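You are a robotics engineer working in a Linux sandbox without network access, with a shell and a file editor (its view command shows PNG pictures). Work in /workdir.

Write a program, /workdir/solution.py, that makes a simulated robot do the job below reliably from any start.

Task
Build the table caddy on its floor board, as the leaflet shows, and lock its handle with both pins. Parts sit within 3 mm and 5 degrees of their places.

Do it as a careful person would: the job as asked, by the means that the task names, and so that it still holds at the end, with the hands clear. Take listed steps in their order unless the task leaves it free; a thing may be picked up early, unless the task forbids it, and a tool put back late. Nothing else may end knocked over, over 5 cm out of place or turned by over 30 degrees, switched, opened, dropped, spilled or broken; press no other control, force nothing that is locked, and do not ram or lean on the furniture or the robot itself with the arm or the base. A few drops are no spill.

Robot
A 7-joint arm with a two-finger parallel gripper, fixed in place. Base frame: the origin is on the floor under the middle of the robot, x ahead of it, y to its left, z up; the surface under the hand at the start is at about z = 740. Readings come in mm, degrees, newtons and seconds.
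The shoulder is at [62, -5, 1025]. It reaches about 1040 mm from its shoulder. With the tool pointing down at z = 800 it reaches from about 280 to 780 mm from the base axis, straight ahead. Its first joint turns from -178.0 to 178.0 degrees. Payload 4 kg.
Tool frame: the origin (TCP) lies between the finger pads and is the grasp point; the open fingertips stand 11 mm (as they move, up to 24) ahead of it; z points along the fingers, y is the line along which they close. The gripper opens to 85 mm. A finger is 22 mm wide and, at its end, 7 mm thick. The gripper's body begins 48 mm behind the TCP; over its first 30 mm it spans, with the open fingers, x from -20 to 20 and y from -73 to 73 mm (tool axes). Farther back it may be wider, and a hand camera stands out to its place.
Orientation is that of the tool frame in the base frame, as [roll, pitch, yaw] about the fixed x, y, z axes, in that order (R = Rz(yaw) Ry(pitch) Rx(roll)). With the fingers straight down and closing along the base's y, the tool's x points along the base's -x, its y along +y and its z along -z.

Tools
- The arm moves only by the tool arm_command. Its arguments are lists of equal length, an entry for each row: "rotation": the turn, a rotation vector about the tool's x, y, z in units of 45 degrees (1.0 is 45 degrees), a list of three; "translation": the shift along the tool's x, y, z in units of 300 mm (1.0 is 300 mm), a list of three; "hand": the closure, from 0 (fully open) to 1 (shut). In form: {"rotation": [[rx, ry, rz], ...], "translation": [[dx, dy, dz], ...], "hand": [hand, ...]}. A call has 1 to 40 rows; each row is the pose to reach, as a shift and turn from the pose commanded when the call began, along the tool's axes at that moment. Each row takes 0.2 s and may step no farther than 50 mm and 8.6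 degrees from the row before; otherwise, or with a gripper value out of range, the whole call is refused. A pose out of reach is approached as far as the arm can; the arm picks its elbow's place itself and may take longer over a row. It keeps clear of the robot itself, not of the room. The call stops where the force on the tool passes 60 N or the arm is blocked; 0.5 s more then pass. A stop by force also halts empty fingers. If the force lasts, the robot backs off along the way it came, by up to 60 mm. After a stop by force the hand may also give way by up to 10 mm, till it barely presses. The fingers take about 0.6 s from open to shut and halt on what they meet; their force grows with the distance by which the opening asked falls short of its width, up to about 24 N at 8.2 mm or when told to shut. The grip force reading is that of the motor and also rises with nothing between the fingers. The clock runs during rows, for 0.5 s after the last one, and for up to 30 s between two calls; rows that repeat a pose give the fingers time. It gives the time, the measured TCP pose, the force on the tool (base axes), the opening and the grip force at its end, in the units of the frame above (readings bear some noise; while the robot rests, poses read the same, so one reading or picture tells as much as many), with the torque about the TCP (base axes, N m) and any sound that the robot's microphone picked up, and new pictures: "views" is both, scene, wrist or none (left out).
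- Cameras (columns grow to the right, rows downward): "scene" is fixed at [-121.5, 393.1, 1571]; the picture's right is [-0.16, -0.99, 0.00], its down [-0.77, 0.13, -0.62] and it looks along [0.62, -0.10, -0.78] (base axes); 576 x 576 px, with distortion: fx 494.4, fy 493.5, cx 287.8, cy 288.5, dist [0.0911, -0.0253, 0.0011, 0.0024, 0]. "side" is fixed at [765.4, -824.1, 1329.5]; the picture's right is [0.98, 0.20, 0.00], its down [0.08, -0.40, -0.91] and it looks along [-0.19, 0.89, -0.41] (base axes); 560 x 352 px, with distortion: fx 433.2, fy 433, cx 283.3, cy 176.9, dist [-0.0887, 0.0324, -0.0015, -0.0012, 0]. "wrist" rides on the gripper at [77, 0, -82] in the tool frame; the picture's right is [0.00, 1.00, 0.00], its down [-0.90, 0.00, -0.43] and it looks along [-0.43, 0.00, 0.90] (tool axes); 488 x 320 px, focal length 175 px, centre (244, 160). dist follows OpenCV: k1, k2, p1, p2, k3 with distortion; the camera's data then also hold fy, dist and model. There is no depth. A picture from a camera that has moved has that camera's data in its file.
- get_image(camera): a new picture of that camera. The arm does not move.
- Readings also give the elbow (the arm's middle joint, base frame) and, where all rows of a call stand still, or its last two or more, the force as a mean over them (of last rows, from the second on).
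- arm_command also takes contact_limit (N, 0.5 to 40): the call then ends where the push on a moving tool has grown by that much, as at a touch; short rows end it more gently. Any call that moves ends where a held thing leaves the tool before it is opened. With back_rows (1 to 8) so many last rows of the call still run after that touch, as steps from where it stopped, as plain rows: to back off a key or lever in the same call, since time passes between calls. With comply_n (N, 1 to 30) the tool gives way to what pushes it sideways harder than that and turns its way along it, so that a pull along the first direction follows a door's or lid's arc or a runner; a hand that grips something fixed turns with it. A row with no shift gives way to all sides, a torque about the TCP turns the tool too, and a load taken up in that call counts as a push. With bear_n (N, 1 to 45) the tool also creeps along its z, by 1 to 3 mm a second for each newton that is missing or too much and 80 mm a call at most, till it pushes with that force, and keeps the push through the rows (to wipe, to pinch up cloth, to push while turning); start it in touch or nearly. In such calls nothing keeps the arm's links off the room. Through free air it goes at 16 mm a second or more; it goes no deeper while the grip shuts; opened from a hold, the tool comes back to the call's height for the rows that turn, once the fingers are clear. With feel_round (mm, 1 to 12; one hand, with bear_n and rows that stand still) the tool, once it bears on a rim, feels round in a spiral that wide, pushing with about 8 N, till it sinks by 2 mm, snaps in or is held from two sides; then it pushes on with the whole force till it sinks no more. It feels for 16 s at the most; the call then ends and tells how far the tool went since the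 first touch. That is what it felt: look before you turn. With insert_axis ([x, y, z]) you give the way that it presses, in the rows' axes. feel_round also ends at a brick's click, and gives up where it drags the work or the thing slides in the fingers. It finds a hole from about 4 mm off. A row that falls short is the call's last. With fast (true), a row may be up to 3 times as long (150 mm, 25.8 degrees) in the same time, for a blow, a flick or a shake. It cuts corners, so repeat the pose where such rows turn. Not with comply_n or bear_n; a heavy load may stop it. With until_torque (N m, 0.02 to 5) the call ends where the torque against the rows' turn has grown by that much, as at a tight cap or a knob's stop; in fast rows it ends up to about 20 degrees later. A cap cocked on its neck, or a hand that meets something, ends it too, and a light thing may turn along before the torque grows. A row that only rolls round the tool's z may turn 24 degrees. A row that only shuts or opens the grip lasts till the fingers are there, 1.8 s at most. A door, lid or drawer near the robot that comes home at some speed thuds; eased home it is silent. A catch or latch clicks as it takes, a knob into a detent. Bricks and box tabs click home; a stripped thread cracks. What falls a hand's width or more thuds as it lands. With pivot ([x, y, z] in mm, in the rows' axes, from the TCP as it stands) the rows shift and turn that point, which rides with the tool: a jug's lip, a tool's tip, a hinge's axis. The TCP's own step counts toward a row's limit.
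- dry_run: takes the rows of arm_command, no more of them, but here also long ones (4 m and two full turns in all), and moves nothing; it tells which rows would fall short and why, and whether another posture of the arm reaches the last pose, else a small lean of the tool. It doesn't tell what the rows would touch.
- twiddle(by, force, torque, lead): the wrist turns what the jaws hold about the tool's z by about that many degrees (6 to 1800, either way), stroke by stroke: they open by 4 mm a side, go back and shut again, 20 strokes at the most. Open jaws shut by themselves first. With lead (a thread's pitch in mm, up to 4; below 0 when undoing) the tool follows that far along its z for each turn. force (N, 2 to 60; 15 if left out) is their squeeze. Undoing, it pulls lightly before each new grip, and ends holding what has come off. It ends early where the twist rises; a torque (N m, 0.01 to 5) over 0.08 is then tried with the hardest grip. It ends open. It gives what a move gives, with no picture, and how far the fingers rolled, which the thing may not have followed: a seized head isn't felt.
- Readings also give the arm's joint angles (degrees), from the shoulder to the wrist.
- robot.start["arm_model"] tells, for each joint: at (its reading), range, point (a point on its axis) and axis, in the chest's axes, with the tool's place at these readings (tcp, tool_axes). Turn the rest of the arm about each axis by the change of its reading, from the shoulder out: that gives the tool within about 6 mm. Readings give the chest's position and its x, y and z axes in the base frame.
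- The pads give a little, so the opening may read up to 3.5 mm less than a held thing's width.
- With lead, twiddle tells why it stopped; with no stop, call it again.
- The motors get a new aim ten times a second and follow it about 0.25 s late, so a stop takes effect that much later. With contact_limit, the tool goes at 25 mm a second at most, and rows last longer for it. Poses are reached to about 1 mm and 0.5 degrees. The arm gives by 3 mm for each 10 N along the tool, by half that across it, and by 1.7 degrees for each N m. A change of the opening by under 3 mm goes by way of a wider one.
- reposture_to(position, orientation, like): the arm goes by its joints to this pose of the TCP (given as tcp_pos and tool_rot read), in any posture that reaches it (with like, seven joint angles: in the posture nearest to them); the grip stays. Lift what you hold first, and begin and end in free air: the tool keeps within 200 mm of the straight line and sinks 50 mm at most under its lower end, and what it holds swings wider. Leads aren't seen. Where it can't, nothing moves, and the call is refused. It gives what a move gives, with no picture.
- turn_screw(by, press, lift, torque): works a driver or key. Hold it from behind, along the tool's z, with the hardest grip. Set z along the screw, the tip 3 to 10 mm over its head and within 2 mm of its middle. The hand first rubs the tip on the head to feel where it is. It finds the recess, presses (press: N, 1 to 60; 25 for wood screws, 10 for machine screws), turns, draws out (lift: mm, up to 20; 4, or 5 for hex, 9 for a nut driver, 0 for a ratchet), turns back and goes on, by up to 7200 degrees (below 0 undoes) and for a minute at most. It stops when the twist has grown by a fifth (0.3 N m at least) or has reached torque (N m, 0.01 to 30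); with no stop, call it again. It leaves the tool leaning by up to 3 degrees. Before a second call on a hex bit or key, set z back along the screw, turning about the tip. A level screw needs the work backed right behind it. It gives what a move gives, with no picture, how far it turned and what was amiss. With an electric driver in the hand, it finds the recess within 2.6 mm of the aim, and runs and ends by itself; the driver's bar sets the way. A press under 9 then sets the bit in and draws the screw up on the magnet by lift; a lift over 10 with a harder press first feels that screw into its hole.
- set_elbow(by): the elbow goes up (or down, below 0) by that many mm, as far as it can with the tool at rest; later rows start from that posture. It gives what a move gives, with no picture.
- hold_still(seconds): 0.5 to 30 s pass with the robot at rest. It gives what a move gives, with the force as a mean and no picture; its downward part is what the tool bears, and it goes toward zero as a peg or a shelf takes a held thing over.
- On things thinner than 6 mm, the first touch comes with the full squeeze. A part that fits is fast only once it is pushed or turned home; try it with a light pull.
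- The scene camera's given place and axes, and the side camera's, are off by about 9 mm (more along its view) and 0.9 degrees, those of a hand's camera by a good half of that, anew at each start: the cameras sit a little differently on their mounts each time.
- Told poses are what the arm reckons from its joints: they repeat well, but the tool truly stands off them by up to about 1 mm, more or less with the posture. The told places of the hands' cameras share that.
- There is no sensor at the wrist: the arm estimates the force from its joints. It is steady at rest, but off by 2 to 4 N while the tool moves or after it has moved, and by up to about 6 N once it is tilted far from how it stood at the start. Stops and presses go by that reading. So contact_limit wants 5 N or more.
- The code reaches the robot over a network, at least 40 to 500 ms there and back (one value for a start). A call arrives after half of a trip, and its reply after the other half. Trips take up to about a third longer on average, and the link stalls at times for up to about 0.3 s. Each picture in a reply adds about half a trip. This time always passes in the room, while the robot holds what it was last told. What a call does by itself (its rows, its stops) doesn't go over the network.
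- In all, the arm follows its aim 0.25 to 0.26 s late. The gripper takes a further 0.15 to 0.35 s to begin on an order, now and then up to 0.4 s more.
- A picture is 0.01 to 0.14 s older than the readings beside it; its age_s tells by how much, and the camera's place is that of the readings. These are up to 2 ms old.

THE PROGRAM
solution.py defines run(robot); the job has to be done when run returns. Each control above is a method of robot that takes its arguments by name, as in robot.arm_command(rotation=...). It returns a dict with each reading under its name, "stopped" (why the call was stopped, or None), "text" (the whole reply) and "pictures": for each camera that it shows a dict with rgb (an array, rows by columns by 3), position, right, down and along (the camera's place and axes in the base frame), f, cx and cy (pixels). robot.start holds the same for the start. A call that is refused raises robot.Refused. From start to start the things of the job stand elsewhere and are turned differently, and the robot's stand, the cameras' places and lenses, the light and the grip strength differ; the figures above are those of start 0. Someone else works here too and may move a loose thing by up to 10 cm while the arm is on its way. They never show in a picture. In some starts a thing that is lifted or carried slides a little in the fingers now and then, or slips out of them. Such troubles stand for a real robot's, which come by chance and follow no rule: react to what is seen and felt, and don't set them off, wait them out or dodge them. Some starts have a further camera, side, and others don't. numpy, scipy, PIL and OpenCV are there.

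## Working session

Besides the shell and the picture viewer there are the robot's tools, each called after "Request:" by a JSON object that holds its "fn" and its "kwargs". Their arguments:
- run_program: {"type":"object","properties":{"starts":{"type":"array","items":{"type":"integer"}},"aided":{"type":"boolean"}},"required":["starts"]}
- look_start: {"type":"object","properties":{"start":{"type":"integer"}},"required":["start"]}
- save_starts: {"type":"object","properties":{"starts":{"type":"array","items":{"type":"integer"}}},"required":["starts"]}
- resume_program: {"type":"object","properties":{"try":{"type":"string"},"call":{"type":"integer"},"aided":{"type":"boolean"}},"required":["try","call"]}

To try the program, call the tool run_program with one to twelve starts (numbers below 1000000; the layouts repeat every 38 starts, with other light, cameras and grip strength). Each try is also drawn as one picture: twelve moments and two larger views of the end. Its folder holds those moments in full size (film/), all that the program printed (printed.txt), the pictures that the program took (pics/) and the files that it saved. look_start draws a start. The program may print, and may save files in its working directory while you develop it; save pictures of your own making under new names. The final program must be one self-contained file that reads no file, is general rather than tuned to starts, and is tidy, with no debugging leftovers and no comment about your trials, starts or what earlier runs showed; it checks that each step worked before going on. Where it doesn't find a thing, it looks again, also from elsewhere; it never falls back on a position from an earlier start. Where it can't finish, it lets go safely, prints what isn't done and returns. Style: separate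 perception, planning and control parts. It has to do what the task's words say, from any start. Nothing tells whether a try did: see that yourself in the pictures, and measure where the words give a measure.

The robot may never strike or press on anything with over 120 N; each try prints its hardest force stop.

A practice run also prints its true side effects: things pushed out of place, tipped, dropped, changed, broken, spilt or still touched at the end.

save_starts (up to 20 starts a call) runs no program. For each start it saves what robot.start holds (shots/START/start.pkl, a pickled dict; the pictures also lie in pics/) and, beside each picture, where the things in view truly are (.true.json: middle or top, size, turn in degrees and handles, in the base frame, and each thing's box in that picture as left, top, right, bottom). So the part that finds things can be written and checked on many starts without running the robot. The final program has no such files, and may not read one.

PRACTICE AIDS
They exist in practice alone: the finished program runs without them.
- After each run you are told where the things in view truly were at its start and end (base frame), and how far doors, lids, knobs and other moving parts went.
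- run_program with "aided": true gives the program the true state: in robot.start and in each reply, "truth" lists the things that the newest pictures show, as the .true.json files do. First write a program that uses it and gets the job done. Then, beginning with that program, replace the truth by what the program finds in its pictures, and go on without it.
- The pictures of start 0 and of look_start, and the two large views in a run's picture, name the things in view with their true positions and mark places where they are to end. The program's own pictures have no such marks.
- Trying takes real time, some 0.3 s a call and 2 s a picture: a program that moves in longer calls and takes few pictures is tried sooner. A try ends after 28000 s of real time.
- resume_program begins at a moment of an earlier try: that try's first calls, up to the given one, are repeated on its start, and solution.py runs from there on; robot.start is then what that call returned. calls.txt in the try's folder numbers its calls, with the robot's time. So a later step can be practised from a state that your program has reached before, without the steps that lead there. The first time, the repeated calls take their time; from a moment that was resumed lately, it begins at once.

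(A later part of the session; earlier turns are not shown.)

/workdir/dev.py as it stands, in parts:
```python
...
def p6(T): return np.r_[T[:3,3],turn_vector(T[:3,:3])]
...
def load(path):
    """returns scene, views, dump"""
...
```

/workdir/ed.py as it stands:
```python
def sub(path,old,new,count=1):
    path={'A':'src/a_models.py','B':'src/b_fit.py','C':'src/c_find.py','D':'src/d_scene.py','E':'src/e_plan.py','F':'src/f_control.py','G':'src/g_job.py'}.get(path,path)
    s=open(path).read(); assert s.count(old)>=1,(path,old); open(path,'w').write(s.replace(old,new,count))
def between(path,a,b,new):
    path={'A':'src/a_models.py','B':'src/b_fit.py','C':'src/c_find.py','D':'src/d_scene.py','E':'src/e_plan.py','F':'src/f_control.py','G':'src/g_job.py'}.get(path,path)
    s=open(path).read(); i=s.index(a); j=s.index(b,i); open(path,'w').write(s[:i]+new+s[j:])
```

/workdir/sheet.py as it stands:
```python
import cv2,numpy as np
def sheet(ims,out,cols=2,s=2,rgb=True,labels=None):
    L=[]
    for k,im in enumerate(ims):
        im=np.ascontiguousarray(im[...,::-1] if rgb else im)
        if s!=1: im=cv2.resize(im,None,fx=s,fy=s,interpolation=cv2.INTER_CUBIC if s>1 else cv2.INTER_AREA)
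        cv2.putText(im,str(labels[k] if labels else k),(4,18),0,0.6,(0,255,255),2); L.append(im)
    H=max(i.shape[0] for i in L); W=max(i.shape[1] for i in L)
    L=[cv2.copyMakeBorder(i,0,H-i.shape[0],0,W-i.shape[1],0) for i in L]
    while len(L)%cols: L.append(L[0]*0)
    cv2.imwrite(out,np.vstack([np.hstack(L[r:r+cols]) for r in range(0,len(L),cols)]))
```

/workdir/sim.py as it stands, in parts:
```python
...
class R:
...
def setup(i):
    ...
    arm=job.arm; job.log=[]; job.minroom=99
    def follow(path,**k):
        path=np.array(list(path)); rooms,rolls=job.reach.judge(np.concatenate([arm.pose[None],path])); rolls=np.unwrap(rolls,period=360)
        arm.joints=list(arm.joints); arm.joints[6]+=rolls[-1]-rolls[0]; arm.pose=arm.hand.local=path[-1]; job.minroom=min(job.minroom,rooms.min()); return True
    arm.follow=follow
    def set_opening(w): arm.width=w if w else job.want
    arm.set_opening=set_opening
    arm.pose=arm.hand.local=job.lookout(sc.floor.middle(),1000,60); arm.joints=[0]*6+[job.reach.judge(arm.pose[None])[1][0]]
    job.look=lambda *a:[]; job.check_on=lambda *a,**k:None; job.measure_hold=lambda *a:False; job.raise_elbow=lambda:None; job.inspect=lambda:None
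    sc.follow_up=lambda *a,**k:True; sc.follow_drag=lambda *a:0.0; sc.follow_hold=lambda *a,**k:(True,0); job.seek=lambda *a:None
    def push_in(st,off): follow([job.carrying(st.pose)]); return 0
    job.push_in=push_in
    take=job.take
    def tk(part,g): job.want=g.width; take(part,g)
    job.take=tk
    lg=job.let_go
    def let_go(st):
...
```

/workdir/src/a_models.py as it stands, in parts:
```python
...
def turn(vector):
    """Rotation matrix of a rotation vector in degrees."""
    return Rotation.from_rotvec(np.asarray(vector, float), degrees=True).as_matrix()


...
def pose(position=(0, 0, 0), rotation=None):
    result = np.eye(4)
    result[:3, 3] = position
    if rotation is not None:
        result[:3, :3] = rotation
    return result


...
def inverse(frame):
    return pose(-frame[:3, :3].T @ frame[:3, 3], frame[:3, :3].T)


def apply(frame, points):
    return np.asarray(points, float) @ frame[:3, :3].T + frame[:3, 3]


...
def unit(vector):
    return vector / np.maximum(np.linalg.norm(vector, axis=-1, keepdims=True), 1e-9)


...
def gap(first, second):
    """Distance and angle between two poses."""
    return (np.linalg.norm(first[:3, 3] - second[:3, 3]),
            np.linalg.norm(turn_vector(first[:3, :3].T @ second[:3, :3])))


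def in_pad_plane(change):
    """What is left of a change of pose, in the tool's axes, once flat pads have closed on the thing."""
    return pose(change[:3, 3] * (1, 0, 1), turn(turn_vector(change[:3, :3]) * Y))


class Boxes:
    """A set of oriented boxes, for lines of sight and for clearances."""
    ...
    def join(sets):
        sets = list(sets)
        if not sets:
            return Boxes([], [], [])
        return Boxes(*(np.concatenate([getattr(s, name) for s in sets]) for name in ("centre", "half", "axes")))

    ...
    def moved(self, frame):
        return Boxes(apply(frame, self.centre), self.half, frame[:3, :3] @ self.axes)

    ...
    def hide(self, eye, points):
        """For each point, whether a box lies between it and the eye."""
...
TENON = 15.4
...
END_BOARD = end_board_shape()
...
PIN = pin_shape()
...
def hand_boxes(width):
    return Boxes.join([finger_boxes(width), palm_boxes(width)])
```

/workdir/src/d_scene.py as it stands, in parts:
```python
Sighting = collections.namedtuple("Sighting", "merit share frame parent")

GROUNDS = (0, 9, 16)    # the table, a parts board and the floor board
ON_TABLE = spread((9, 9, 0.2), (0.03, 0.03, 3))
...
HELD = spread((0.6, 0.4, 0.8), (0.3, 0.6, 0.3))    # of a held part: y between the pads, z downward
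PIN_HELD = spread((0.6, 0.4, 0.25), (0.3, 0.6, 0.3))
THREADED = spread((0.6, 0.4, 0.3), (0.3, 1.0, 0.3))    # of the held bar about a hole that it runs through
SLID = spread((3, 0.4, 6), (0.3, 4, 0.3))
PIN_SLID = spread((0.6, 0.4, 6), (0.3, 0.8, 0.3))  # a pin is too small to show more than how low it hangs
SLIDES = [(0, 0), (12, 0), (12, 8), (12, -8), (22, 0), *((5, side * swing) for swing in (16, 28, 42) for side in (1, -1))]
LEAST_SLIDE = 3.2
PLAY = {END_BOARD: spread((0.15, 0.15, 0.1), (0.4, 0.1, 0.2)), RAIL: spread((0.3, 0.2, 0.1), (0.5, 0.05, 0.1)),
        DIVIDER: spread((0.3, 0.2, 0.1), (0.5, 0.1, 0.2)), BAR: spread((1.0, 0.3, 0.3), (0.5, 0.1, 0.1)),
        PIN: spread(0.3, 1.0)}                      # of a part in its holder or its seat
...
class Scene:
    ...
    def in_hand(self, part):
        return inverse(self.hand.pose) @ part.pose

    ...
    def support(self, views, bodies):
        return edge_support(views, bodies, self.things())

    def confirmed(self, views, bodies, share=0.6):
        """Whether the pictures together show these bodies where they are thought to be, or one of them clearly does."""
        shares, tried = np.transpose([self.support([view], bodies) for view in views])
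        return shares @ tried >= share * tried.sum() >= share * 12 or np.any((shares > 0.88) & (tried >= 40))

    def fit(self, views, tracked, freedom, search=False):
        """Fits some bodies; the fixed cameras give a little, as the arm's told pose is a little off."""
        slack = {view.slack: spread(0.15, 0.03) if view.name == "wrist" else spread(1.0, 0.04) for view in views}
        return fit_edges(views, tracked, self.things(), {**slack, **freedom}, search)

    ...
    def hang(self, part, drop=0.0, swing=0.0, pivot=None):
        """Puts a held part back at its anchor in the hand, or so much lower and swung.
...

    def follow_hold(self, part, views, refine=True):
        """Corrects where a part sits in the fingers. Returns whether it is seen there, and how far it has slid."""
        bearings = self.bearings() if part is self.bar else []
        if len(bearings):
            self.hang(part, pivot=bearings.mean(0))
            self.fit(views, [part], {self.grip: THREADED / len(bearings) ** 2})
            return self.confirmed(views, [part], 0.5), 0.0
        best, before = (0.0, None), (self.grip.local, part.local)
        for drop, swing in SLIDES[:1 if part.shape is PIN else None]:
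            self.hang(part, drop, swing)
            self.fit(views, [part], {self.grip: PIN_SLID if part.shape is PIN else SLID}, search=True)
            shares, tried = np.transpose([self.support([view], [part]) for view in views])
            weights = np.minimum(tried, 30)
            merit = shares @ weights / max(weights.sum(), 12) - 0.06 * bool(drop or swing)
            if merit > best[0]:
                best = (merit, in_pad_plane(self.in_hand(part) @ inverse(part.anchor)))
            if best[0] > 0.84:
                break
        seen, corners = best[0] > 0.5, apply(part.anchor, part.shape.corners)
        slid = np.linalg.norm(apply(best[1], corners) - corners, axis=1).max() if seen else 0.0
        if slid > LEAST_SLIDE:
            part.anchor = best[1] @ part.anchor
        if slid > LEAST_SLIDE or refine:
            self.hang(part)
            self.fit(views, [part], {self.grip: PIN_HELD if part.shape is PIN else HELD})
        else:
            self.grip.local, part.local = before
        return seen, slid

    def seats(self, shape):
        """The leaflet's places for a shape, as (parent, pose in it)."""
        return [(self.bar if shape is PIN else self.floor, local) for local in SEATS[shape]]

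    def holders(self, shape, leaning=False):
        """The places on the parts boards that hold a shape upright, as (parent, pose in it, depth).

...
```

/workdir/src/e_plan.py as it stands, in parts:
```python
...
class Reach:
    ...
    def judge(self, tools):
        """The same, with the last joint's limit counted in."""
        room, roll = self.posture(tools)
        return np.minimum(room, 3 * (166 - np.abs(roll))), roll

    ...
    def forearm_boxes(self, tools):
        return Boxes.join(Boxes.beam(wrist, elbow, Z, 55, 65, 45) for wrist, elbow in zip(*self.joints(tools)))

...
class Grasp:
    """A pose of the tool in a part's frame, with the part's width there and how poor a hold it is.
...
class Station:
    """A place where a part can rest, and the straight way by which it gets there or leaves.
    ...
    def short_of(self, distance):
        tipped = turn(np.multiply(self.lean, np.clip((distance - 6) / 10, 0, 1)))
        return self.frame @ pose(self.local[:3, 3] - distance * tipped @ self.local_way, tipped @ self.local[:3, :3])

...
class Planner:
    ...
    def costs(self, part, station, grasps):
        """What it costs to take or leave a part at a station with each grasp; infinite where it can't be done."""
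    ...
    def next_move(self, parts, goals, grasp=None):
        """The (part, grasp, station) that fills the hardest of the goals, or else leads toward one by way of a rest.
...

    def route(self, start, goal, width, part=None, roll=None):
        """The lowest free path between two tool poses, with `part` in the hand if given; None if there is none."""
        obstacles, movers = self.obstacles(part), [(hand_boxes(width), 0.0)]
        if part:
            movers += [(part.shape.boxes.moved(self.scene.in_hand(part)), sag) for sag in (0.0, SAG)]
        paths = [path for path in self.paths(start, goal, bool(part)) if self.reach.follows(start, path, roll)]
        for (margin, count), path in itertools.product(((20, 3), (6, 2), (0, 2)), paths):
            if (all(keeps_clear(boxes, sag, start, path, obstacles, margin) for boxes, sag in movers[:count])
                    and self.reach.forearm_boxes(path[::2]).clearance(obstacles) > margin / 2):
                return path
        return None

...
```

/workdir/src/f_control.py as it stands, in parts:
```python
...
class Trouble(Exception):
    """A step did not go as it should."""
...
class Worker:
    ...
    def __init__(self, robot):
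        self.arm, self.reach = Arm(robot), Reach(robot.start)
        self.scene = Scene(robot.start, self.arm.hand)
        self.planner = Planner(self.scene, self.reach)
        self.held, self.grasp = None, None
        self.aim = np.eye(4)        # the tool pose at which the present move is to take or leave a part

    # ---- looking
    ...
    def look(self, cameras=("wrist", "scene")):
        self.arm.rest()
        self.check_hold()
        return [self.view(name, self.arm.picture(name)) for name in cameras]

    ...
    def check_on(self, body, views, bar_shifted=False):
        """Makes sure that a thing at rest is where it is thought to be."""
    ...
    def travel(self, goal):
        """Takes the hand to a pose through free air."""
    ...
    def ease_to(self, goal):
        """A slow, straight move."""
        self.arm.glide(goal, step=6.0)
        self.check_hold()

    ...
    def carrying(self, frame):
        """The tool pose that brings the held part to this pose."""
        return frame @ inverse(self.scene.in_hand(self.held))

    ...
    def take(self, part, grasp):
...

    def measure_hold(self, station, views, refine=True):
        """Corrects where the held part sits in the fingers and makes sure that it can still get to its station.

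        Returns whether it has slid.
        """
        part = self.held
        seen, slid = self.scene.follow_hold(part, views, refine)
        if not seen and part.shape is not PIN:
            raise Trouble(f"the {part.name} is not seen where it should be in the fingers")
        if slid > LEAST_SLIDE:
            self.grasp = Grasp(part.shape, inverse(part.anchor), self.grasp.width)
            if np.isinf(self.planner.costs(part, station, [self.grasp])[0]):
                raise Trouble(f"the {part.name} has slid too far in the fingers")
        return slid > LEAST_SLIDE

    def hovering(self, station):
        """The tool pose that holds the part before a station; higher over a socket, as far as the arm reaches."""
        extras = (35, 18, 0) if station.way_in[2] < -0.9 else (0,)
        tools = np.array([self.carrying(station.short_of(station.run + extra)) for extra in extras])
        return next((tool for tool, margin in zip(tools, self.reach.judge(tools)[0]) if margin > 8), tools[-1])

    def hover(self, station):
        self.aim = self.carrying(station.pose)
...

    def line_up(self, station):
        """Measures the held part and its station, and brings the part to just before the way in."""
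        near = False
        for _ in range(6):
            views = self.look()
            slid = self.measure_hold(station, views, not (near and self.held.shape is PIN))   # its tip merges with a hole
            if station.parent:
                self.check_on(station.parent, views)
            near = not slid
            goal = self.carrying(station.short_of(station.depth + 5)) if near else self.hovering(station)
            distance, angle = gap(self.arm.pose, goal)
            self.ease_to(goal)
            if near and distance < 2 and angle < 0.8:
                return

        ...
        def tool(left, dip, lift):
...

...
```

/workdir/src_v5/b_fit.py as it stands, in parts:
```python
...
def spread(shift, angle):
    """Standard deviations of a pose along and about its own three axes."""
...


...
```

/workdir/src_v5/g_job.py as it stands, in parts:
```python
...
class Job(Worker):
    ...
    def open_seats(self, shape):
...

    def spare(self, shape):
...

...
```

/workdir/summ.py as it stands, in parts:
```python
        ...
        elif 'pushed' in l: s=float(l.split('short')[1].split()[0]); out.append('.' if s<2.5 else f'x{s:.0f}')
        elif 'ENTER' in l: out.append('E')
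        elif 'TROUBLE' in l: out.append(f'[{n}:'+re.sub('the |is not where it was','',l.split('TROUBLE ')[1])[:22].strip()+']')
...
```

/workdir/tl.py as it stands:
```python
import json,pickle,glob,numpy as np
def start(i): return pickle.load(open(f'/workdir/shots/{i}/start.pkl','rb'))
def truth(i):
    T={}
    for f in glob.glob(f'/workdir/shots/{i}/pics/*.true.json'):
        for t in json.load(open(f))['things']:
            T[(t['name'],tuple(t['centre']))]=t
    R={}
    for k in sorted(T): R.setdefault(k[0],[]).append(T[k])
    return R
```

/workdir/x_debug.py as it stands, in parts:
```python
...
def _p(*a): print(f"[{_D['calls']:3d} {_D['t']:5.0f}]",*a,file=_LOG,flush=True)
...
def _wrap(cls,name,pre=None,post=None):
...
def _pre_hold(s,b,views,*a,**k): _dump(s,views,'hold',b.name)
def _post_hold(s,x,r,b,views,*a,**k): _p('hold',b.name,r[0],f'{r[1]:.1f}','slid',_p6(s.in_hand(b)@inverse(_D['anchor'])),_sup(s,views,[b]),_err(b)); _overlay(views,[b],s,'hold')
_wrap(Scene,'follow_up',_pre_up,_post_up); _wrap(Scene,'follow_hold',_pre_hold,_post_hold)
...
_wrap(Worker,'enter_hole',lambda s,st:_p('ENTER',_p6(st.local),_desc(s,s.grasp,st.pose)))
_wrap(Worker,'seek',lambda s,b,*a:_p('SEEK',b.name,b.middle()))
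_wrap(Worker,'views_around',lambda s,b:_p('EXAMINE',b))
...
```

View /workdir/runs/019_start206/o046_hold.jpg

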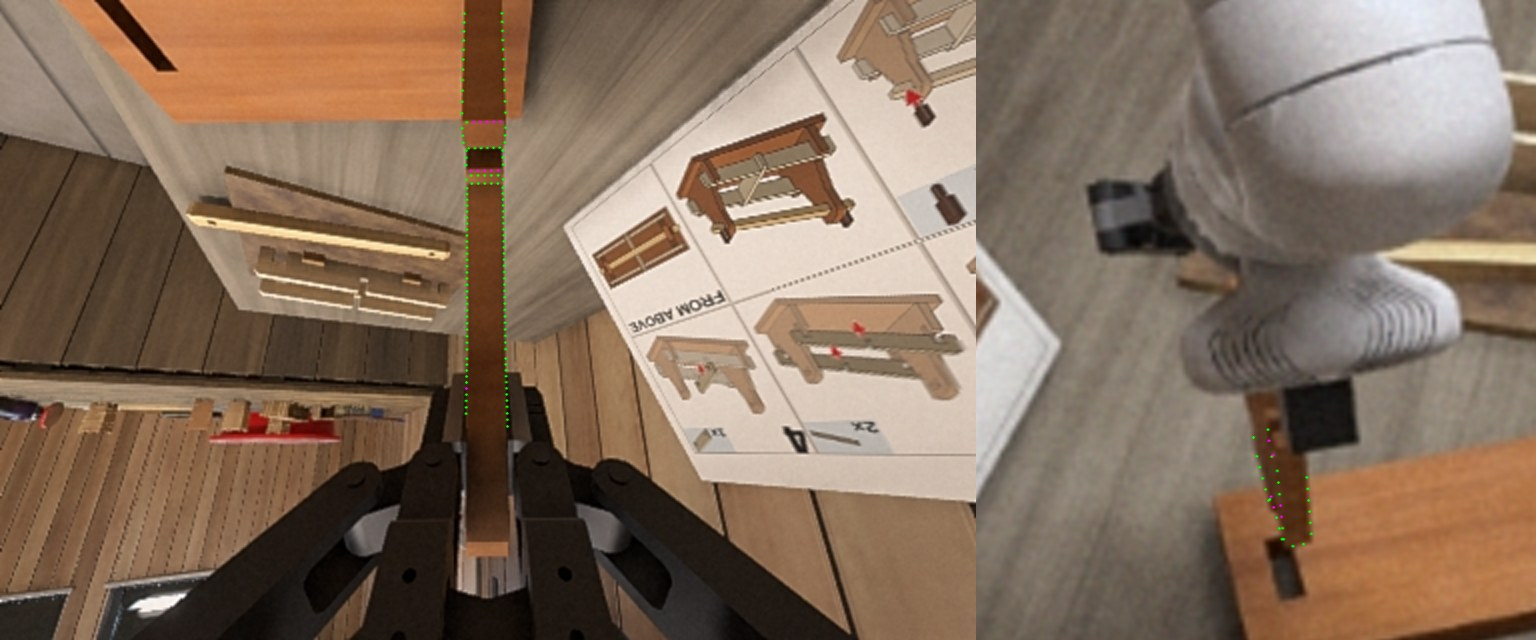

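```bash
cd /workdir && export OMP_NUM_THREADS=1 OPENBLAS_NUM_THREADS=1 && cat > t50.py <<'E'
from dev import *
import re
for run in sys.argv[1:]:
    out=[]; last=None
    for f in sorted(glob.glob(f'runs/{run}/d*_hold.pkl')):
        d=pickle.load(open(f,'rb')); name=d['extra']
        if name==last or name.startswith('pin'): continue
        last=name; sc,views,d=load(f); part=sc.B[name]
        sc.hang(part); s=sc.fit(views,[part],{sc.grip:SLID},search=True)[sc.grip]
        ch=p6(in_pad_plane(sc.in_hand(part)@inverse(part.anchor)))
        out.append(f'{name[0]}:{s[4]:.2f}/{ch[4]:+.1f}')
    print(run[-8:],*out,flush=True)
E
(python t50.py $(ls runs | grep -E "^01[67]") > o1.txt 2>&1 &) ; python t50.py $(ls runs | grep -E "^01[89]") > o2.txt 2>&1; sleep 5; cat o1.txt o2.txt
```

```text
_start43
_start44
_start45
_start46
_start54
_start58
_start60
_start64
_start67
_start70
_start71
_start75
start102 e:0.13/+0.1 e:0.11/-0.1 s:0.14/-0.1 s:0.17/+0.1 d:0.41/-0.4 h:0.09/+0.8
start105 e:0.11/-0.1 e:0.08/-0.3 s:0.16/+0.1 s:0.13/+0.0 d:0.16/-0.4 h:0.13/+0.1
_start92 e:0.65/-0.8 e:0.16/+0.1 s:0.20/+0.4 s:0.22/+0.2 d:0.56/+0.0 h:0.20/-0.0
start119
start120 e:0.10/+0.6 e:0.09/+0.3 s:0.10/-0.2 s:0.14/+0.1 d:0.38/-0.8 h:0.11/+0.0
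start121 e:0.08/-0.3 e:0.09/-0.0 s:0.35/-0.0 s:0.14/-0.1 d:0.18/+0.1 h:0.13/-0.5
start122 e:0.12/-0.2 e:0.13/+0.2 s:0.16/-0.2 s:0.21/-0.1 d:0.21/-0.1 h:0.13/+0.2
start130 e:0.47/-1.6 e:0.14/+0.1 s:0.17/-0.1 s:0.16/+0.5 d:0.23/-0.8 h:0.15/-0.1
start143 e:0.09/-0.0 e:0.09/+0.0 s:0.13/-0.0 s:0.13/-0.0 d:0.19/+0.3 h:0.14/+0.2
start147 e:0.10/+0.2 e:0.09/-0.1 s:0.29/-0.1 s:0.37/-2.6 d:0.26/+0.0 h:0.12/+2.0
start151 e:0.10/-0.0 e:0.08/-0.1 s:0.08/-0.0 s:0.09/-0.0 d:0.13/-0.1 h:0.09/-0.4
start200
start201
start202 e:0.11/+0.3
start203 e:0.11/+0.1 e:0.11/+0.1
start204
start205 e:0.06/-0.0 e:0.12/-0.0
start206 e:0.48/-1.4
start207 e:0.07/+0.2
start208 e:0.09/+0.1
start209 e:0.10/+0.2 e:0.09/+0.0 s:0.38/-0.7 s:0.57/-0.4
start210
start211 e:0.12/+0.1 e:0.13/+0.4 s:0.59/+0.2 s:0.62/+0.2
```

```bash
cd /workdir && export OMP_NUM_THREADS=1 OPENBLAS_NUM_THREADS=1 && grep -n '"lit"' src/c_find.py && cat > e9.py <<'E'
from ed import *
sub('D','''Sighting = collections.namedtuple("Sighting", "merit share frame parent")
''','''Sighting = collections.namedtuple("Sighting", "merit share frame parent")
Hold = collections.namedtuple("Hold", "seen slid unclear")
''')
sub('D','''THREADED = ''','''EDGE_ON = spread((0.1, 0.4, 0.1), (0.3, 0.05, 0.3))    # where the pictures don't show how it hangs between the pads
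THREADED = ''')
sub('D','''LEAST_SLIDE = 3.2
''','''LEAST_SLIDE = 3.2
MOST_DOUBT = 0.65       # of the sideways place of a held part's lower end
''')
between('D','    def follow_hold(','    def seats(','''    def follow_hold(self, part, views, refine=True):
        """Corrects where a part sits in the fingers.

        Tells whether it is seen there, whether it has slid, and whether the pictures leave its swing unclear.
        """
        bearings = self.bearings() if part is self.bar else []
        if len(bearings):
            self.hang(part, pivot=bearings.mean(0))
            self.fit(views, [part], {self.grip: THREADED / len(bearings) ** 2})
            return Hold(self.confirmed(views, [part], 0.5), False, False)
        best, change, doubt, before = 0.0, np.eye(4), 0.0, (self.grip.local, part.local)
        length = self.hand.pose[2, 3] - apply(part.pose, part.shape.corners)[:, 2].min()
        for drop, swing in SLIDES[:1 if part.shape is PIN else None]:
            self.hang(part, drop, swing)
            left = self.fit(views, [part], {self.grip: PIN_SLID if part.shape is PIN else SLID}, search=True)
            shares, tried = np.transpose([self.support([view], [part]) for view in views])
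            weights = np.minimum(tried, 30)
            merit = shares @ weights / max(weights.sum(), 12) - 0.06 * bool(drop or swing)
            if merit > max(best, 0.5):
                best, change = merit, in_pad_plane(self.in_hand(part) @ inverse(part.anchor))
                doubt = np.radians(left[self.grip][4]) * length
            if best > 0.84:
                break
        corners, unclear = apply(part.anchor, part.shape.corners), doubt > MOST_DOUBT and part.shape is not PIN
        slid = np.linalg.norm(apply(change, corners) - corners, axis=1).max() > LEAST_SLIDE + 4 * doubt * unclear
        if slid:
            part.anchor = change @ part.anchor
        if slid or refine:
            self.hang(part)
            self.fit(views, [part], {self.grip: PIN_HELD if part.shape is PIN else EDGE_ON if unclear else HELD})
        else:
            self.grip.local, part.local = before
        return Hold(best > 0, slid, unclear)

''')
sub('E','''    def route(self, start''','''    def display(self, tool, width, part, eye):
        """A tool pose a little over this one, turned so that a distant camera sees the held part from the side."""
        inward = unit((self.reach.shoulder - tool[:3, 3]) * (1, 1, 0))
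        tools = np.array([pose(tool[:3, 3] + 70 * Z + way * inward, turn(Z * yaw) @ tool[:3, :3])
                          for way in (0, 60) for yaw in range(-90, 91, 15)])
        corners, merits = apply(self.scene.in_hand(part), part.shape.corners), []
        for shown, margin in zip(tools, self.reach.judge(tools)[0]):
            robot = Boxes.join([hand_boxes(width).moved(shown), self.reach.forearm_boxes(shown[None])])
            facing = abs(shown[:3, 1] @ unit(eye - shown[:3, 3]))
            merits.append(facing * np.mean(~robot.hide(eye, apply(shown, corners))) - gap(shown, tool)[1] / 900 - (margin < 20))
        return tools[np.argmax(merits)]

    def route(self, start''')
sub('F','''        self.held, self.grasp = None, None
''','''        self.held, self.grasp = None, None
        self.eye = np.array(robot.start["pictures"]["scene"]["position"], float)
''')
between('F','    def measure_hold(','    def hovering(','''    def measure_hold(self, station, views, refine=True):
        """Corrects where the held part sits in the fingers and makes sure that it can still get to its station."""
        part = self.held
        hold = self.scene.follow_hold(part, views, refine)
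        if not hold.seen and part.shape is not PIN:
            raise Trouble(f"the {part.name} is not seen where it should be in the fingers")
        if hold.slid:
            self.grasp = Grasp(part.shape, inverse(part.anchor), self.grasp.width)
            if np.isinf(self.planner.costs(part, station, [self.grasp])[0]):
                raise Trouble(f"the {part.name} has slid too far in the fingers")
        return hold

    def show_hold(self, station):
        """Shows the fixed cameras how the held part hangs in the fingers, and comes back."""
        part = self.held
        self.travel(self.planner.display(self.hovering(station), round(self.arm.width), part, self.eye))
        self.measure_hold(station, self.look(self.scene.mounts))
        part.anchor = in_pad_plane(self.scene.in_hand(part) @ inverse(part.anchor)) @ part.anchor
        self.scene.hang(part)
        self.hover(station)

''')
between('F','        near = False\n','    def push_in(','''        near = shown = False
        for _ in range(7):
            views = self.look()
            refine = not (near and self.held.shape is PIN)      # a pin's tip merges with the hole
            hold = self.measure_hold(station, views, refine)
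            if station.parent:
                self.check_on(station.parent, views)
            if hold.unclear and (hold.slid or not shown and not near):
                self.show_hold(station)
                near, shown = False, True
                continue
            near = not hold.slid
            goal = self.carrying(station.short_of(station.depth + 5)) if near else self.hovering(station)
            distance, angle = gap(self.arm.pose, goal)
            self.ease_to(goal)
            if near and distance < 2 and angle < 0.8:
                return

''')
sub('x_debug.py',"r[0],f'{r[1]:.1f}','slid'","r[0],'9.9' if r[1] else '0.0','UNCLEAR'*bool(r[2]),'slid'")
sub('x_debug.py',"_wrap(Worker,'seek'","_wrap(Worker,'show_hold',lambda s,st:_p('SHOW'))\n_wrap(Worker,'seek'")
sub('summ.py',"r'(True|False) ([\\d.]+) slid'","r'(True|False) ([\\d.]+) '")
sub('summ.py',"        elif 'ENTER' in l","        elif 'SHOW' in l: out.append('S')\n        elif 'ENTER' in l")
sub('sim.py',"job.measure_hold=lambda *a:False","job.measure_hold=lambda *a:Hold(True,False,False)")
E
python e9.py && python build.py x_debug.py && cat > t51.py <<'E'
from sim import *
for i in (16,15,6,18):
    job=setup(i); sc=job.scene
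    part,g,st=job.planner.next_move(job.spare(END_BOARD),[[Station(l,p,depth=TENON)] for p,l in job.open_seats(END_BOARD)])
    job.take(part,g); job.hover(st); t0=job.arm.pose
    T=job.planner.display(t0,round(job.arm.width),part,job.eye); job.travel(T); job.hover(st)
    print(i,gap(t0,T),abs(T[:3,1]@unit(job.eye-T[:3,3])),abs(t0[:3,1]@unit(job.eye-t0[:3,3])),job.minroom)
E
python t51.py; python sim.py "[3,16]"
```

```text
27:    if wood == "lit":       # the top faces of the pale and the yellow parts
71:            woods += ["lit" if shape.wood in ("pale", "yellow") else shape.wood] * len(group)
2521 lines
16 (np.float64(70.0), np.float64(30.000000000000004)) 0.9139139326558118 0.7019170095932689 8.941749719255768
15 (np.float64(92.1954445729288), np.float64(45.000000000000014)) 0.8680433700173743 0.6902003202993451 23.444303330999105
6 (np.float64(70.00000000000011), np.float64(89.99999999999999)) 0.9006745855227516 0.13113623650888437 23.12634374431127
18 (np.float64(69.99999999999989), np.float64(0.0)) 0.8825620772574188 0.8494573551311765 36.725803371371114
3 ok room 21 15s e:w12t8 p:w16t0[8,5] p:w16t0[-9,5]
16 ok room 7 9s e:w12t45 e:w12t30 p:w16t30[18,7] p:w16t0[-9,5]
```

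```bash
cd /workdir && export OMP_NUM_THREADS=1 OPENBLAS_NUM_THREADS=1 && cat > t51.py <<'E'
from sim import *
for i in (16,):
    job=setup(i); sc=job.scene
    part,g,st=job.planner.next_move(job.spare(END_BOARD),[[Station(l,p,depth=TENON)] for p,l in job.open_seats(END_BOARD)])
    job.take(part,g); job.hover(st); t0=job.arm.pose
    print(job.eye,p6(sc.floor.pose),p6(st.pose),t0,g.width)
sc,views,d=load('runs/019_start206/d046_hold.pkl'); print(views[1].pose,sc.hand.pose,p6(sc.floor.pose))
E
python t51.py
```

```text
[ 686.  -272.4 1415.6] [ 381.  508.  756.   -0.   -0. -111.] [415.04 596.69 756.     0.     0.   -21.  ] [[  0.66  -0.36   0.66 409.6 ]
 [ -0.25  -0.93  -0.25 598.78]
 [  0.71   0.    -0.71 968.23]
 [  0.     0.     0.     1.  ]] 12
[[  -0.58   -0.56    0.58 -169.33]
 [  -0.81    0.41   -0.42  901.41]
 [  -0.     -0.72   -0.7  1469.63]
 [   0.      0.      0.      1.  ]] [[ -0.66   0.36   0.66 408.7 ]
 [  0.26   0.93  -0.25 598.1 ]
 [ -0.71   0.    -0.71 967.  ]
 [  0.     0.     0.     1.  ]] [379.36 507.73 755.51   0.06  -0.01  69.  ]
```

Request:
{"fn": "run_program", "kwargs": {"starts": [244,261,243,234,252,255,241,245,251,253,256,259]}}

```text
start 244: the program ran to its end; ended at 624 s after 362 calls; force stops 0; side effects: none; picture: runs/021_start244/film.png
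truly, at the start (base frame, mm): caddy floor middle [381.0, 508.0, 748.0], turned -111.0 degrees; end board middle [198.0, 804.0, 845.0], turned 42.0 degrees; side rail middle [618.0, 348.0, 767.0], turned 41.0 degrees; end board middle [241.0, 755.0, 845.0], turned 42.0 degrees; side rail middle [656.0, 305.0, 767.0], turned 41.0 degrees; short divider middle [121.0, 695.0, 767.0], turned -48.0 degrees; handle bar middle [533.0, 377.0, 757.0], turned -129.0 degrees; locking pin middle [206.0, 637.0, 779.0], turned -48.0 degrees; locking pin middle [266.0, 690.0, 779.0], turned -48.0 degrees; parts board middle [204.0, 729.0, 757.0], turned -48.0 degrees
truly, at the end (base frame, mm): caddy floor middle [381.0, 508.0, 748.0], turned -111.0 degrees; end board middle [415.0, 596.0, 834.0], turned -21.0 degrees; side rail middle [420.0, 493.0, 798.0], turned 69.0 degrees; end board middle [347.0, 420.0, 834.0], turned -21.0 degrees; side rail middle [342.0, 523.0, 798.0], turned 69.0 degrees; short divider middle [381.0, 508.0, 798.0], turned 159.0 degrees; handle bar middle [381.0, 509.0, 901.0], turned -111.0 degrees; locking pin middle [343.0, 410.0, 913.0], turned -111.0 degrees; locking pin middle [419.0, 607.0, 913.0], turned -111.0 degrees; parts board middle [609.0, 359.0, 750.0], turned -49.0 degrees; parts board middle [203.0, 728.0, 757.0], turned -48.0 degrees; caddy leaflet middle [563.0, 824.0, 873.0], turned -48.0 degrees
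The caddy is built and its handle is locked with both pins.
troubles: 0 [] t 622.2

start 261: the program ran to its end; ended at 925 s after 579 calls; force stops 0; side effects: none; picture: runs/021_start261/film.png
truly, at the start (base frame, mm): caddy floor middle [560.0, 458.0, 748.0], turned 118.0 degrees; end board middle [286.0, 675.0, 845.0], turned 45.0 degrees; side rail middle [718.0, 226.0, 767.0], turned 42.0 degrees; end board middle [332.0, 629.0, 845.0], turned 45.0 degrees; side rail middle [757.0, 183.0, 767.0], turned 42.0 degrees; short divider middle [215.0, 562.0, 767.0], turned -45.0 degrees; handle bar middle [431.0, 361.0, 748.0], turned 129.0 degrees; locking pin middle [304.0, 509.0, 779.0], turned -45.0 degrees; locking pin middle [360.0, 565.0, 779.0], turned -45.0 degrees; parts board middle [708.0, 237.0, 750.0], turned -48.0 degrees; parts board middle [297.0, 601.0, 757.0], turned -45.0 degrees
truly, at the end (base frame, mm): caddy floor middle [557.0, 463.0, 748.0], turned 117.0 degrees; end board middle [515.0, 548.0, 834.0], turned 27.0 degrees; side rail middle [520.0, 444.0, 798.0], turned 117.0 degrees; end board middle [600.0, 378.0, 834.0], turned 27.0 degrees; side rail middle [595.0, 482.0, 798.0], turned 117.0 degrees; short divider middle [557.0, 463.0, 798.0], turned 27.0 degrees; handle bar middle [557.0, 463.0, 901.0], turned 117.0 degrees; locking pin middle [604.0, 368.0, 913.0], turned -63.0 degrees; locking pin middle [510.0, 557.0, 913.0], turned -64.0 degrees; caddy leaflet middle [720.0, 611.0, 873.0], turned -44.0 degrees; parts board middle [708.0, 237.0, 750.0], turned -48.0 degrees; parts board middle [297.0, 601.0, 757.0], turned -45.0 degrees
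The caddy is built and its handle is locked with both pins.
troubles: 6 ['225:floor board is not where it was', '239:floor board is not where it was', '405:pin 1 has slid too far in the finger', '410:ay to bring the pin 1 to its place'] t 923.8

start 243: the program ran to its end; ended at 1786 s after 1153 calls; force stops 0; side effects: none; picture: runs/021_start243/film.png
truly, at the start (base frame, mm): caddy floor middle [498.0, 484.0, 748.0], turned 38.0 degrees; end board middle [220.0, 752.0, 845.0], turned 29.0 degrees; side rail middle [638.0, 281.0, 767.0], turned 39.0 degrees; end board middle [251.0, 695.0, 845.0], turned 29.0 degrees; side rail middle [675.0, 236.0, 767.0], turned 39.0 degrees; short divider middle [120.0, 664.0, 767.0], turned -61.0 degrees; handle bar middle [555.0, 308.0, 757.0], turned -164.0 degrees; locking pin middle [190.0, 588.0, 779.0], turned -61.0 degrees; locking pin middle [260.0, 626.0, 779.0], turned -61.0 degrees
truly, at the end (base frame, mm): caddy floor middle [501.0, 482.0, 748.0], turned 37.0 degrees; end board middle [577.0, 539.0, 834.0], turned -53.0 degrees; side rail middle [526.0, 448.0, 798.0], turned 37.0 degrees; end board middle [425.0, 425.0, 834.0], turned 127.0 degrees; side rail middle [475.0, 515.0, 798.0], turned 37.0 degrees; short divider middle [501.0, 481.0, 798.0], turned 127.0 degrees; handle bar middle [501.0, 482.0, 901.0], turned -143.0 degrees; locking pin middle [586.0, 546.0, 913.0], turned -143.0 degrees; locking pin middle [417.0, 419.0, 913.0], turned -143.0 degrees; parts board middle [628.0, 292.0, 750.0], turned -51.0 degrees; caddy leaflet middle [641.0, 690.0, 873.0], turned -44.0 degrees
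The caddy is built and its handle is locked with both pins.
troubles: 15 ['79:end board 1 is not where it was', '105:end board 1 is not where it was', '142:end board 1 is not where it was', '184:end board 1 has shifted'] t 1786.0

start 234: the program ran to its end; ended at 809 s after 465 calls; force stops 0; side effects: none; picture: runs/021_start234/film.png
truly, at the start (base frame, mm): caddy floor middle [443.0, 392.0, 748.0], turned -178.0 degrees; end board middle [293.0, 716.0, 845.0], turned 55.0 degrees; side rail middle [684.0, 245.0, 767.0], turned 46.0 degrees; end board middle [346.0, 679.0, 845.0], turned 55.0 degrees; side rail middle [726.0, 204.0, 767.0], turned 46.0 degrees; short divider middle [242.0, 593.0, 767.0], turned -35.0 degrees; handle bar middle [591.0, 262.0, 757.0], turned 29.0 degrees; locking pin middle [338.0, 555.0, 779.0], turned -35.0 degrees; locking pin middle [384.0, 621.0, 779.0], turned -35.0 degrees
truly, at the end (base frame, mm): caddy floor middle [444.0, 392.0, 748.0], turned -178.0 degrees; end board middle [539.0, 395.0, 834.0], turned 92.0 degrees; side rail middle [445.0, 350.0, 798.0], turned 2.0 degrees; end board middle [349.0, 389.0, 834.0], turned 92.0 degrees; side rail middle [443.0, 434.0, 798.0], turned -178.0 degrees; short divider middle [444.0, 392.0, 798.0], turned 92.0 degrees; handle bar middle [446.0, 392.0, 901.0], turned -178.0 degrees; locking pin middle [340.0, 389.0, 913.0], turned 2.0 degrees; locking pin middle [551.0, 395.0, 913.0], turned -179.0 degrees; caddy leaflet middle [740.0, 552.0, 873.0], turned -43.0 degrees; parts board middle [673.0, 255.0, 750.0], turned -44.0 degrees; parts board middle [316.0, 645.0, 757.0], turned -35.0 degrees
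The caddy is built and its handle is locked with both pins.
troubles: 0 [] t 807.1

start 252: the program ran to its end; ended at 573 s after 372 calls; force stops 0; side effects: none; picture: runs/021_start252/film.png
truly, at the start (base frame, mm): caddy floor middle [427.0, 460.0, 748.0], turned 42.0 degrees; end board middle [195.0, 652.0, 845.0], turned 43.0 degrees; side rail middle [666.0, 195.0, 767.0], turned 32.0 degrees; end board middle [240.0, 605.0, 845.0], turned 43.0 degrees; side rail middle [697.0, 146.0, 767.0], turned 32.0 degrees; short divider middle [121.0, 541.0, 767.0], turned -47.0 degrees; handle bar middle [545.0, 278.0, 756.0], turned -112.0 degrees; locking pin middle [208.0, 485.0, 779.0], turned -47.0 degrees; locking pin middle [266.0, 540.0, 779.0], turned -47.0 degrees; parts board middle [204.0, 577.0, 757.0], turned -47.0 degrees
truly, at the end (base frame, mm): caddy floor middle [427.0, 460.0, 748.0], turned 42.0 degrees; end board middle [497.0, 524.0, 834.0], turned -48.0 degrees; side rail middle [399.0, 491.0, 798.0], turned 42.0 degrees; end board middle [357.0, 397.0, 834.0], turned -48.0 degrees; side rail middle [456.0, 429.0, 798.0], turned 42.0 degrees; short divider middle [427.0, 460.0, 798.0], turned -48.0 degrees; handle bar middle [428.0, 461.0, 901.0], turned -138.0 degrees; locking pin middle [506.0, 532.0, 913.0], turned 42.0 degrees; locking pin middle [350.0, 390.0, 913.0], turned -138.0 degrees; caddy leaflet middle [649.0, 616.0, 873.0], turned -44.0 degrees; parts board middle [204.0, 578.0, 757.0], turned -47.0 degrees
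The caddy is built and its handle is locked with both pins.
troubles: 1 ['319:pin 1 is not where it was'] t 572.6

start 255: the program ran to its end; ended at 672 s after 414 calls; force stops 0; side effects: none; picture: runs/021_start255/film.png
truly, at the start (base frame, mm): caddy floor middle [344.0, 467.0, 748.0], turned 57.0 degrees; end board middle [207.0, 707.0, 845.0], turned 47.0 degrees; side rail middle [616.0, 206.0, 767.0], turned 27.0 degrees; end board middle [254.0, 662.0, 845.0], turned 47.0 degrees; side rail middle [642.0, 154.0, 767.0], turned 27.0 degrees; short divider middle [140.0, 591.0, 767.0], turned -43.0 degrees; handle bar middle [511.0, 250.0, 757.0], turned -135.0 degrees; locking pin middle [230.0, 541.0, 779.0], turned -43.0 degrees; locking pin middle [285.0, 600.0, 779.0], turned -43.0 degrees; parts board middle [220.0, 633.0, 757.0], turned -43.0 degrees; parts board middle [609.0, 219.0, 750.0], turned -63.0 degrees
truly, at the end (base frame, mm): caddy floor middle [345.0, 468.0, 748.0], turned 58.0 degrees; end board middle [294.0, 388.0, 834.0], turned -32.0 degrees; side rail middle [381.0, 445.0, 798.0], turned 58.0 degrees; end board middle [396.0, 548.0, 834.0], turned 148.0 degrees; side rail middle [310.0, 490.0, 798.0], turned 58.0 degrees; short divider middle [345.0, 468.0, 798.0], turned 148.0 degrees; handle bar middle [344.0, 466.0, 901.0], turned -122.0 degrees; locking pin middle [401.0, 556.0, 913.0], turned 58.0 degrees; locking pin middle [287.0, 377.0, 913.0], turned -122.0 degrees; parts board middle [220.0, 633.0, 757.0], turned -43.0 degrees; caddy leaflet middle [656.0, 594.0, 873.0], turned -46.0 degrees
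The caddy is built and its handle is locked with both pins.
troubles: 0 [] t 670.9

start 241: the program ran to its end; ended at 599 s after 377 calls; force stops 0; side effects: none; picture: runs/021_start241/film.png
truly, at the start (base frame, mm): caddy floor middle [249.0, 382.0, 748.0], turned -154.0 degrees; end board middle [84.0, 711.0, 845.0], turned 48.0 degrees; side rail middle [492.0, 186.0, 767.0], turned 43.0 degrees; end board middle [132.0, 667.0, 845.0], turned 48.0 degrees; side rail middle [532.0, 144.0, 767.0], turned 43.0 degrees; short divider middle [18.0, 595.0, 767.0], turned -42.0 degrees; handle bar middle [359.0, 284.0, 748.0], turned 42.0 degrees; locking pin middle [109.0, 546.0, 779.0], turned -42.0 degrees; locking pin middle [163.0, 605.0, 779.0], turned -42.0 degrees; parts board middle [482.0, 197.0, 750.0], turned -47.0 degrees
truly, at the end (base frame, mm): caddy floor middle [251.0, 384.0, 748.0], turned -154.0 degrees; end board middle [166.0, 342.0, 834.0], turned -64.0 degrees; side rail middle [233.0, 422.0, 798.0], turned 26.0 degrees; end board middle [337.0, 426.0, 834.0], turned -64.0 degrees; side rail middle [270.0, 346.0, 798.0], turned 26.0 degrees; short divider middle [251.0, 384.0, 798.0], turned -64.0 degrees; handle bar middle [252.0, 384.0, 901.0], turned -154.0 degrees; locking pin middle [348.0, 430.0, 913.0], turned -154.0 degrees; locking pin middle [157.0, 338.0, 913.0], turned -154.0 degrees; caddy leaflet middle [516.0, 561.0, 873.0], turned -45.0 degrees; parts board middle [98.0, 637.0, 757.0], turned -43.0 degrees; parts board middle [482.0, 197.0, 750.0], turned -47.0 degrees
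The caddy is built and its handle is locked with both pins.
troubles: 0 [] t 598.2

start 245: the program ran to its end; ended at 810 s after 424 calls; force stops 0; side effects: none; picture: runs/021_start245/film.png
truly, at the start (base frame, mm): caddy floor middle [498.0, 384.0, 748.0], turned 68.0 degrees; end board middle [258.0, 694.0, 845.0], turned 35.0 degrees; side rail middle [633.0, 167.0, 767.0], turned 48.0 degrees; end board middle [295.0, 640.0, 845.0], turned 35.0 degrees; side rail middle [676.0, 128.0, 767.0], turned 48.0 degrees; short divider middle [168.0, 595.0, 767.0], turned -55.0 degrees; handle bar middle [361.0, 279.0, 748.0], turned -52.0 degrees; locking pin middle [245.0, 527.0, 779.0], turned -55.0 degrees; locking pin middle [311.0, 573.0, 779.0], turned -55.0 degrees; parts board middle [622.0, 177.0, 750.0], turned -42.0 degrees
truly, at the end (base frame, mm): caddy floor middle [500.0, 389.0, 748.0], turned 70.0 degrees; end board middle [533.0, 478.0, 834.0], turned -20.0 degrees; side rail middle [540.0, 375.0, 798.0], turned -110.0 degrees; end board middle [468.0, 300.0, 834.0], turned 160.0 degrees; side rail middle [461.0, 403.0, 798.0], turned 70.0 degrees; short divider middle [501.0, 389.0, 798.0], turned -20.0 degrees; handle bar middle [501.0, 390.0, 901.0], turned 70.0 degrees; locking pin middle [537.0, 489.0, 913.0], turned -110.0 degrees; locking pin middle [465.0, 291.0, 913.0], turned 70.0 degrees; caddy leaflet middle [671.0, 595.0, 873.0], turned -46.0 degrees; parts board middle [622.0, 177.0, 750.0], turned -42.0 degrees
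The caddy is built and its handle is locked with both pins.
troubles: 1 ['107:side rail 2 has slid too far in the '] t 808.0

start 251: the program ran to its end; ended at 892 s after 497 calls; force stops 0; side effects: none; picture: runs/021_start251/film.png
truly, at the start (base frame, mm): caddy floor middle [427.0, 359.0, 748.0], turned -163.0 degrees; end board middle [239.0, 611.0, 845.0], turned 53.0 degrees; side rail middle [703.0, 145.0, 767.0], turned 39.0 degrees; end board middle [291.0, 572.0, 845.0], turned 53.0 degrees; side rail middle [739.0, 100.0, 767.0], turned 39.0 degrees; short divider middle [185.0, 489.0, 767.0], turned -37.0 degrees; handle bar middle [566.0, 209.0, 755.0], turned -116.0 degrees; locking pin middle [280.0, 449.0, 779.0], turned -37.0 degrees; locking pin middle [328.0, 513.0, 779.0], turned -37.0 degrees; parts board middle [693.0, 157.0, 750.0], turned -51.0 degrees
truly, at the end (base frame, mm): caddy floor middle [431.0, 362.0, 748.0], turned -164.0 degrees; end board middle [522.0, 388.0, 834.0], turned 106.0 degrees; side rail middle [442.0, 322.0, 798.0], turned 16.0 degrees; end board middle [340.0, 335.0, 834.0], turned 106.0 degrees; side rail middle [419.0, 402.0, 798.0], turned 16.0 degrees; short divider middle [430.0, 362.0, 798.0], turned 106.0 degrees; handle bar middle [432.0, 362.0, 901.0], turned 16.0 degrees; locking pin middle [533.0, 392.0, 913.0], turned 17.0 degrees; locking pin middle [330.0, 333.0, 913.0], turned 16.0 degrees; caddy leaflet middle [568.0, 659.0, 873.0], turned -36.0 degrees; parts board middle [260.0, 539.0, 757.0], turned -37.0 degrees
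The caddy is built and its handle is locked with both pins.
troubles: 1 ['366:handle bar does not go into its hole'] t 890.0

start 253: the program ran to its end; ended at 551 s after 361 calls; force stops 0; side effects: none; picture: runs/021_start253/film.png
truly, at the start (base frame, mm): caddy floor middle [361.0, 413.0, 748.0], turned 44.0 degrees; end board middle [201.0, 616.0, 845.0], turned 35.0 degrees; side rail middle [635.0, 102.0, 767.0], turned 28.0 degrees; end board middle [238.0, 563.0, 845.0], turned 35.0 degrees; side rail middle [662.0, 51.0, 767.0], turned 28.0 degrees; short divider middle [111.0, 518.0, 767.0], turned -55.0 degrees; handle bar middle [433.0, 269.0, 748.0], turned 66.0 degrees; locking pin middle [189.0, 450.0, 779.0], turned -55.0 degrees; locking pin middle [254.0, 495.0, 779.0], turned -55.0 degrees; parts board middle [198.0, 541.0, 757.0], turned -55.0 degrees
truly, at the end (base frame, mm): caddy floor middle [361.0, 413.0, 748.0], turned 44.0 degrees; end board middle [293.0, 347.0, 834.0], turned -46.0 degrees; side rail middle [332.0, 443.0, 798.0], turned 44.0 degrees; end board middle [430.0, 479.0, 834.0], turned -46.0 degrees; side rail middle [391.0, 383.0, 798.0], turned 44.0 degrees; short divider middle [361.0, 413.0, 798.0], turned -46.0 degrees; handle bar middle [362.0, 414.0, 901.0], turned 44.0 degrees; locking pin middle [439.0, 487.0, 913.0], turned 44.0 degrees; locking pin middle [286.0, 340.0, 913.0], turned -136.0 degrees; parts board middle [198.0, 541.0, 757.0], turned -56.0 degrees; caddy leaflet middle [668.0, 520.0, 873.0], turned -48.0 degrees
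The caddy is built and its handle is locked with both pins.
troubles: 0 [] t 550.6

start 256: the program ran to its end; ended at 2689 s after 1327 calls; force stops 0; side effects: none; picture: runs/021_start256/film.png
truly, at the start (base frame, mm): caddy floor middle [337.0, 343.0, 748.0], turned -38.0 degrees; end board middle [160.0, 679.0, 845.0], turned 65.0 degrees; side rail middle [637.0, 207.0, 767.0], turned 47.0 degrees; end board middle [219.0, 651.0, 845.0], turned 65.0 degrees; side rail middle [679.0, 168.0, 767.0], turned 47.0 degrees; short divider middle [132.0, 549.0, 767.0], turned -25.0 degrees; handle bar middle [585.0, 255.0, 757.0], turned 47.0 degrees; locking pin middle [233.0, 529.0, 779.0], turned -25.0 degrees; locking pin middle [267.0, 601.0, 779.0], turned -25.0 degrees; parts board middle [626.0, 218.0, 750.0], turned -43.0 degrees
truly, at the end (base frame, mm): caddy floor middle [335.0, 345.0, 748.0], turned -38.0 degrees; end board middle [261.0, 404.0, 834.0], turned 51.0 degrees; side rail middle [362.0, 378.0, 798.0], turned -39.0 degrees; end board middle [410.0, 286.0, 834.0], turned 51.0 degrees; side rail middle [309.0, 312.0, 798.0], turned -39.0 degrees; short divider middle [336.0, 345.0, 798.0], turned -128.0 degrees; handle bar middle [335.0, 345.0, 901.0], turned 141.0 degrees; locking pin middle [253.0, 411.0, 913.0], turned -39.0 degrees; locking pin middle [417.0, 279.0, 913.0], turned -38.0 degrees; caddy leaflet middle [613.0, 585.0, 873.0], turned -45.0 degrees; parts board middle [195.0, 612.0, 757.0], turned -25.0 degrees; parts board middle [626.0, 218.0, 750.0], turned -43.0 degrees
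The caddy is built and its handle is locked with both pins.
troubles: 7 ['45:end board 2 is not where it was', '258:end board 2 has shifted', '326:end board 2 has shifted', '564:end board 2 is not where it was'] t 2687.5

start 259: the program ran to its end; ended at 622 s after 362 calls; force stops 0; side effects: none; picture: runs/021_start259/film.png
truly, at the start (base frame, mm): caddy floor middle [519.0, 400.0, 748.0], turned 68.0 degrees; end board middle [321.0, 693.0, 845.0], turned 39.0 degrees; side rail middle [700.0, 156.0, 767.0], turned 41.0 degrees; end board middle [362.0, 642.0, 845.0], turned 39.0 degrees; side rail middle [738.0, 112.0, 767.0], turned 41.0 degrees; short divider middle [239.0, 588.0, 767.0], turned -51.0 degrees; handle bar middle [620.0, 234.0, 757.0], turned 26.0 degrees; locking pin middle [321.0, 526.0, 779.0], turned -51.0 degrees; locking pin middle [383.0, 576.0, 779.0], turned -51.0 degrees; parts board middle [690.0, 167.0, 750.0], turned -49.0 degrees
truly, at the end (base frame, mm): caddy floor middle [519.0, 400.0, 748.0], turned 68.0 degrees; end board middle [554.0, 488.0, 834.0], turned -22.0 degrees; side rail middle [558.0, 384.0, 798.0], turned -112.0 degrees; end board middle [484.0, 312.0, 834.0], turned -22.0 degrees; side rail middle [480.0, 415.0, 798.0], turned 68.0 degrees; short divider middle [519.0, 400.0, 798.0], turned 158.0 degrees; handle bar middle [520.0, 401.0, 901.0], turned 68.0 degrees; locking pin middle [559.0, 500.0, 913.0], turned 69.0 degrees; locking pin middle [481.0, 303.0, 913.0], turned -112.0 degrees; caddy leaflet middle [743.0, 575.0, 873.0], turned -46.0 degrees; parts board middle [690.0, 167.0, 750.0], turned -49.0 degrees; parts board middle [324.0, 618.0, 757.0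], turned -51.0 degrees
The caddy is built and its handle is locked with both pins.
troubles: 0 [] t 621.0
```

```bash
cd /workdir && cp -r src src_v6 && python summ.py 021 900
```

```text
234  e. e. s. sx10~10. d. hE~10 hE h p. px22x23x24.  cpu 72.1
241  e. e~10. s. s. d. hE hE p. p.  cpu 65.6
243  e~10. e[79:end board 1] e<thud'>[105:end board 1] e>N[142:end board 1] e>N[184:end board 1 has shifte] e>e. e. s. s. d. hE hE p[497:handle bar has shifted]>e~10. hE[566:handle bar] hE[618:handle bar has shifted] hE[664:handle bar] hE p<thud'>[738:pin 2] p>N. p>e. p[842:handle bar has shifted]>e. hE[903:handle bar] hE h[987:handle bar has shifted] h[997:handle bar has shifted] p<thud'>[1017:pin 2] p>N<thud'>[1055:pin 2] p. p.  cpu 276.
244  e. e. s. s. d. hE hE p. p.  cpu 64.4
245  e. e. s~10[107:side rail 2 has slid t]~10>N. s~10x17. s. d. hE hE p. p.  cpu 100.
251  e. e. s. s. dx17. hE hE[366:handle bar does not go] hE p. p.  cpu 78.3
252  e. e. s. s. d. hE hE p.[319:pin 1] p.  cpu 75.8
253  e. e. s. s. d. hE hE p. p.  cpu 67.4
255  e. e. s. s. d. hE hE px23. h p.  cpu 67.4
256  e<thud'>[45:end board 2] e>N e>N e>N e>N e>N e>N e>N e>N e>N e>N[258:end board 2 has shifte] e>N e>N e>N e[326:end board 2 has shifte] e>N e>N e>N e>N e>N e>N e>N e>N e>N e>N e>N e>N e[564:end board 2] e>N e>N e>N e>N e>N e>N e>N e>N e>N e>N e>N e>N e>N e>N e>N[870:end board 2 has shifte] e>N e[899:end board 2 has shifte] e>N e>N[938:end board 2] e>e~10. e. e. s. s. d. hE hE p. p.  cpu 612.
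259  e. e. s. s. d. hE hE p. p.  cpu 64.4
261  e~10~10~10. e~10. s. s. d. hE[225:floor board]E~10[239:floor board]E~10 hE p~10[405:pin 1 has slid too far][410:no way to bring pin 1][417:pin 1 has shifted] p~10. p.[516:pin 2] h  cpu 112.
```

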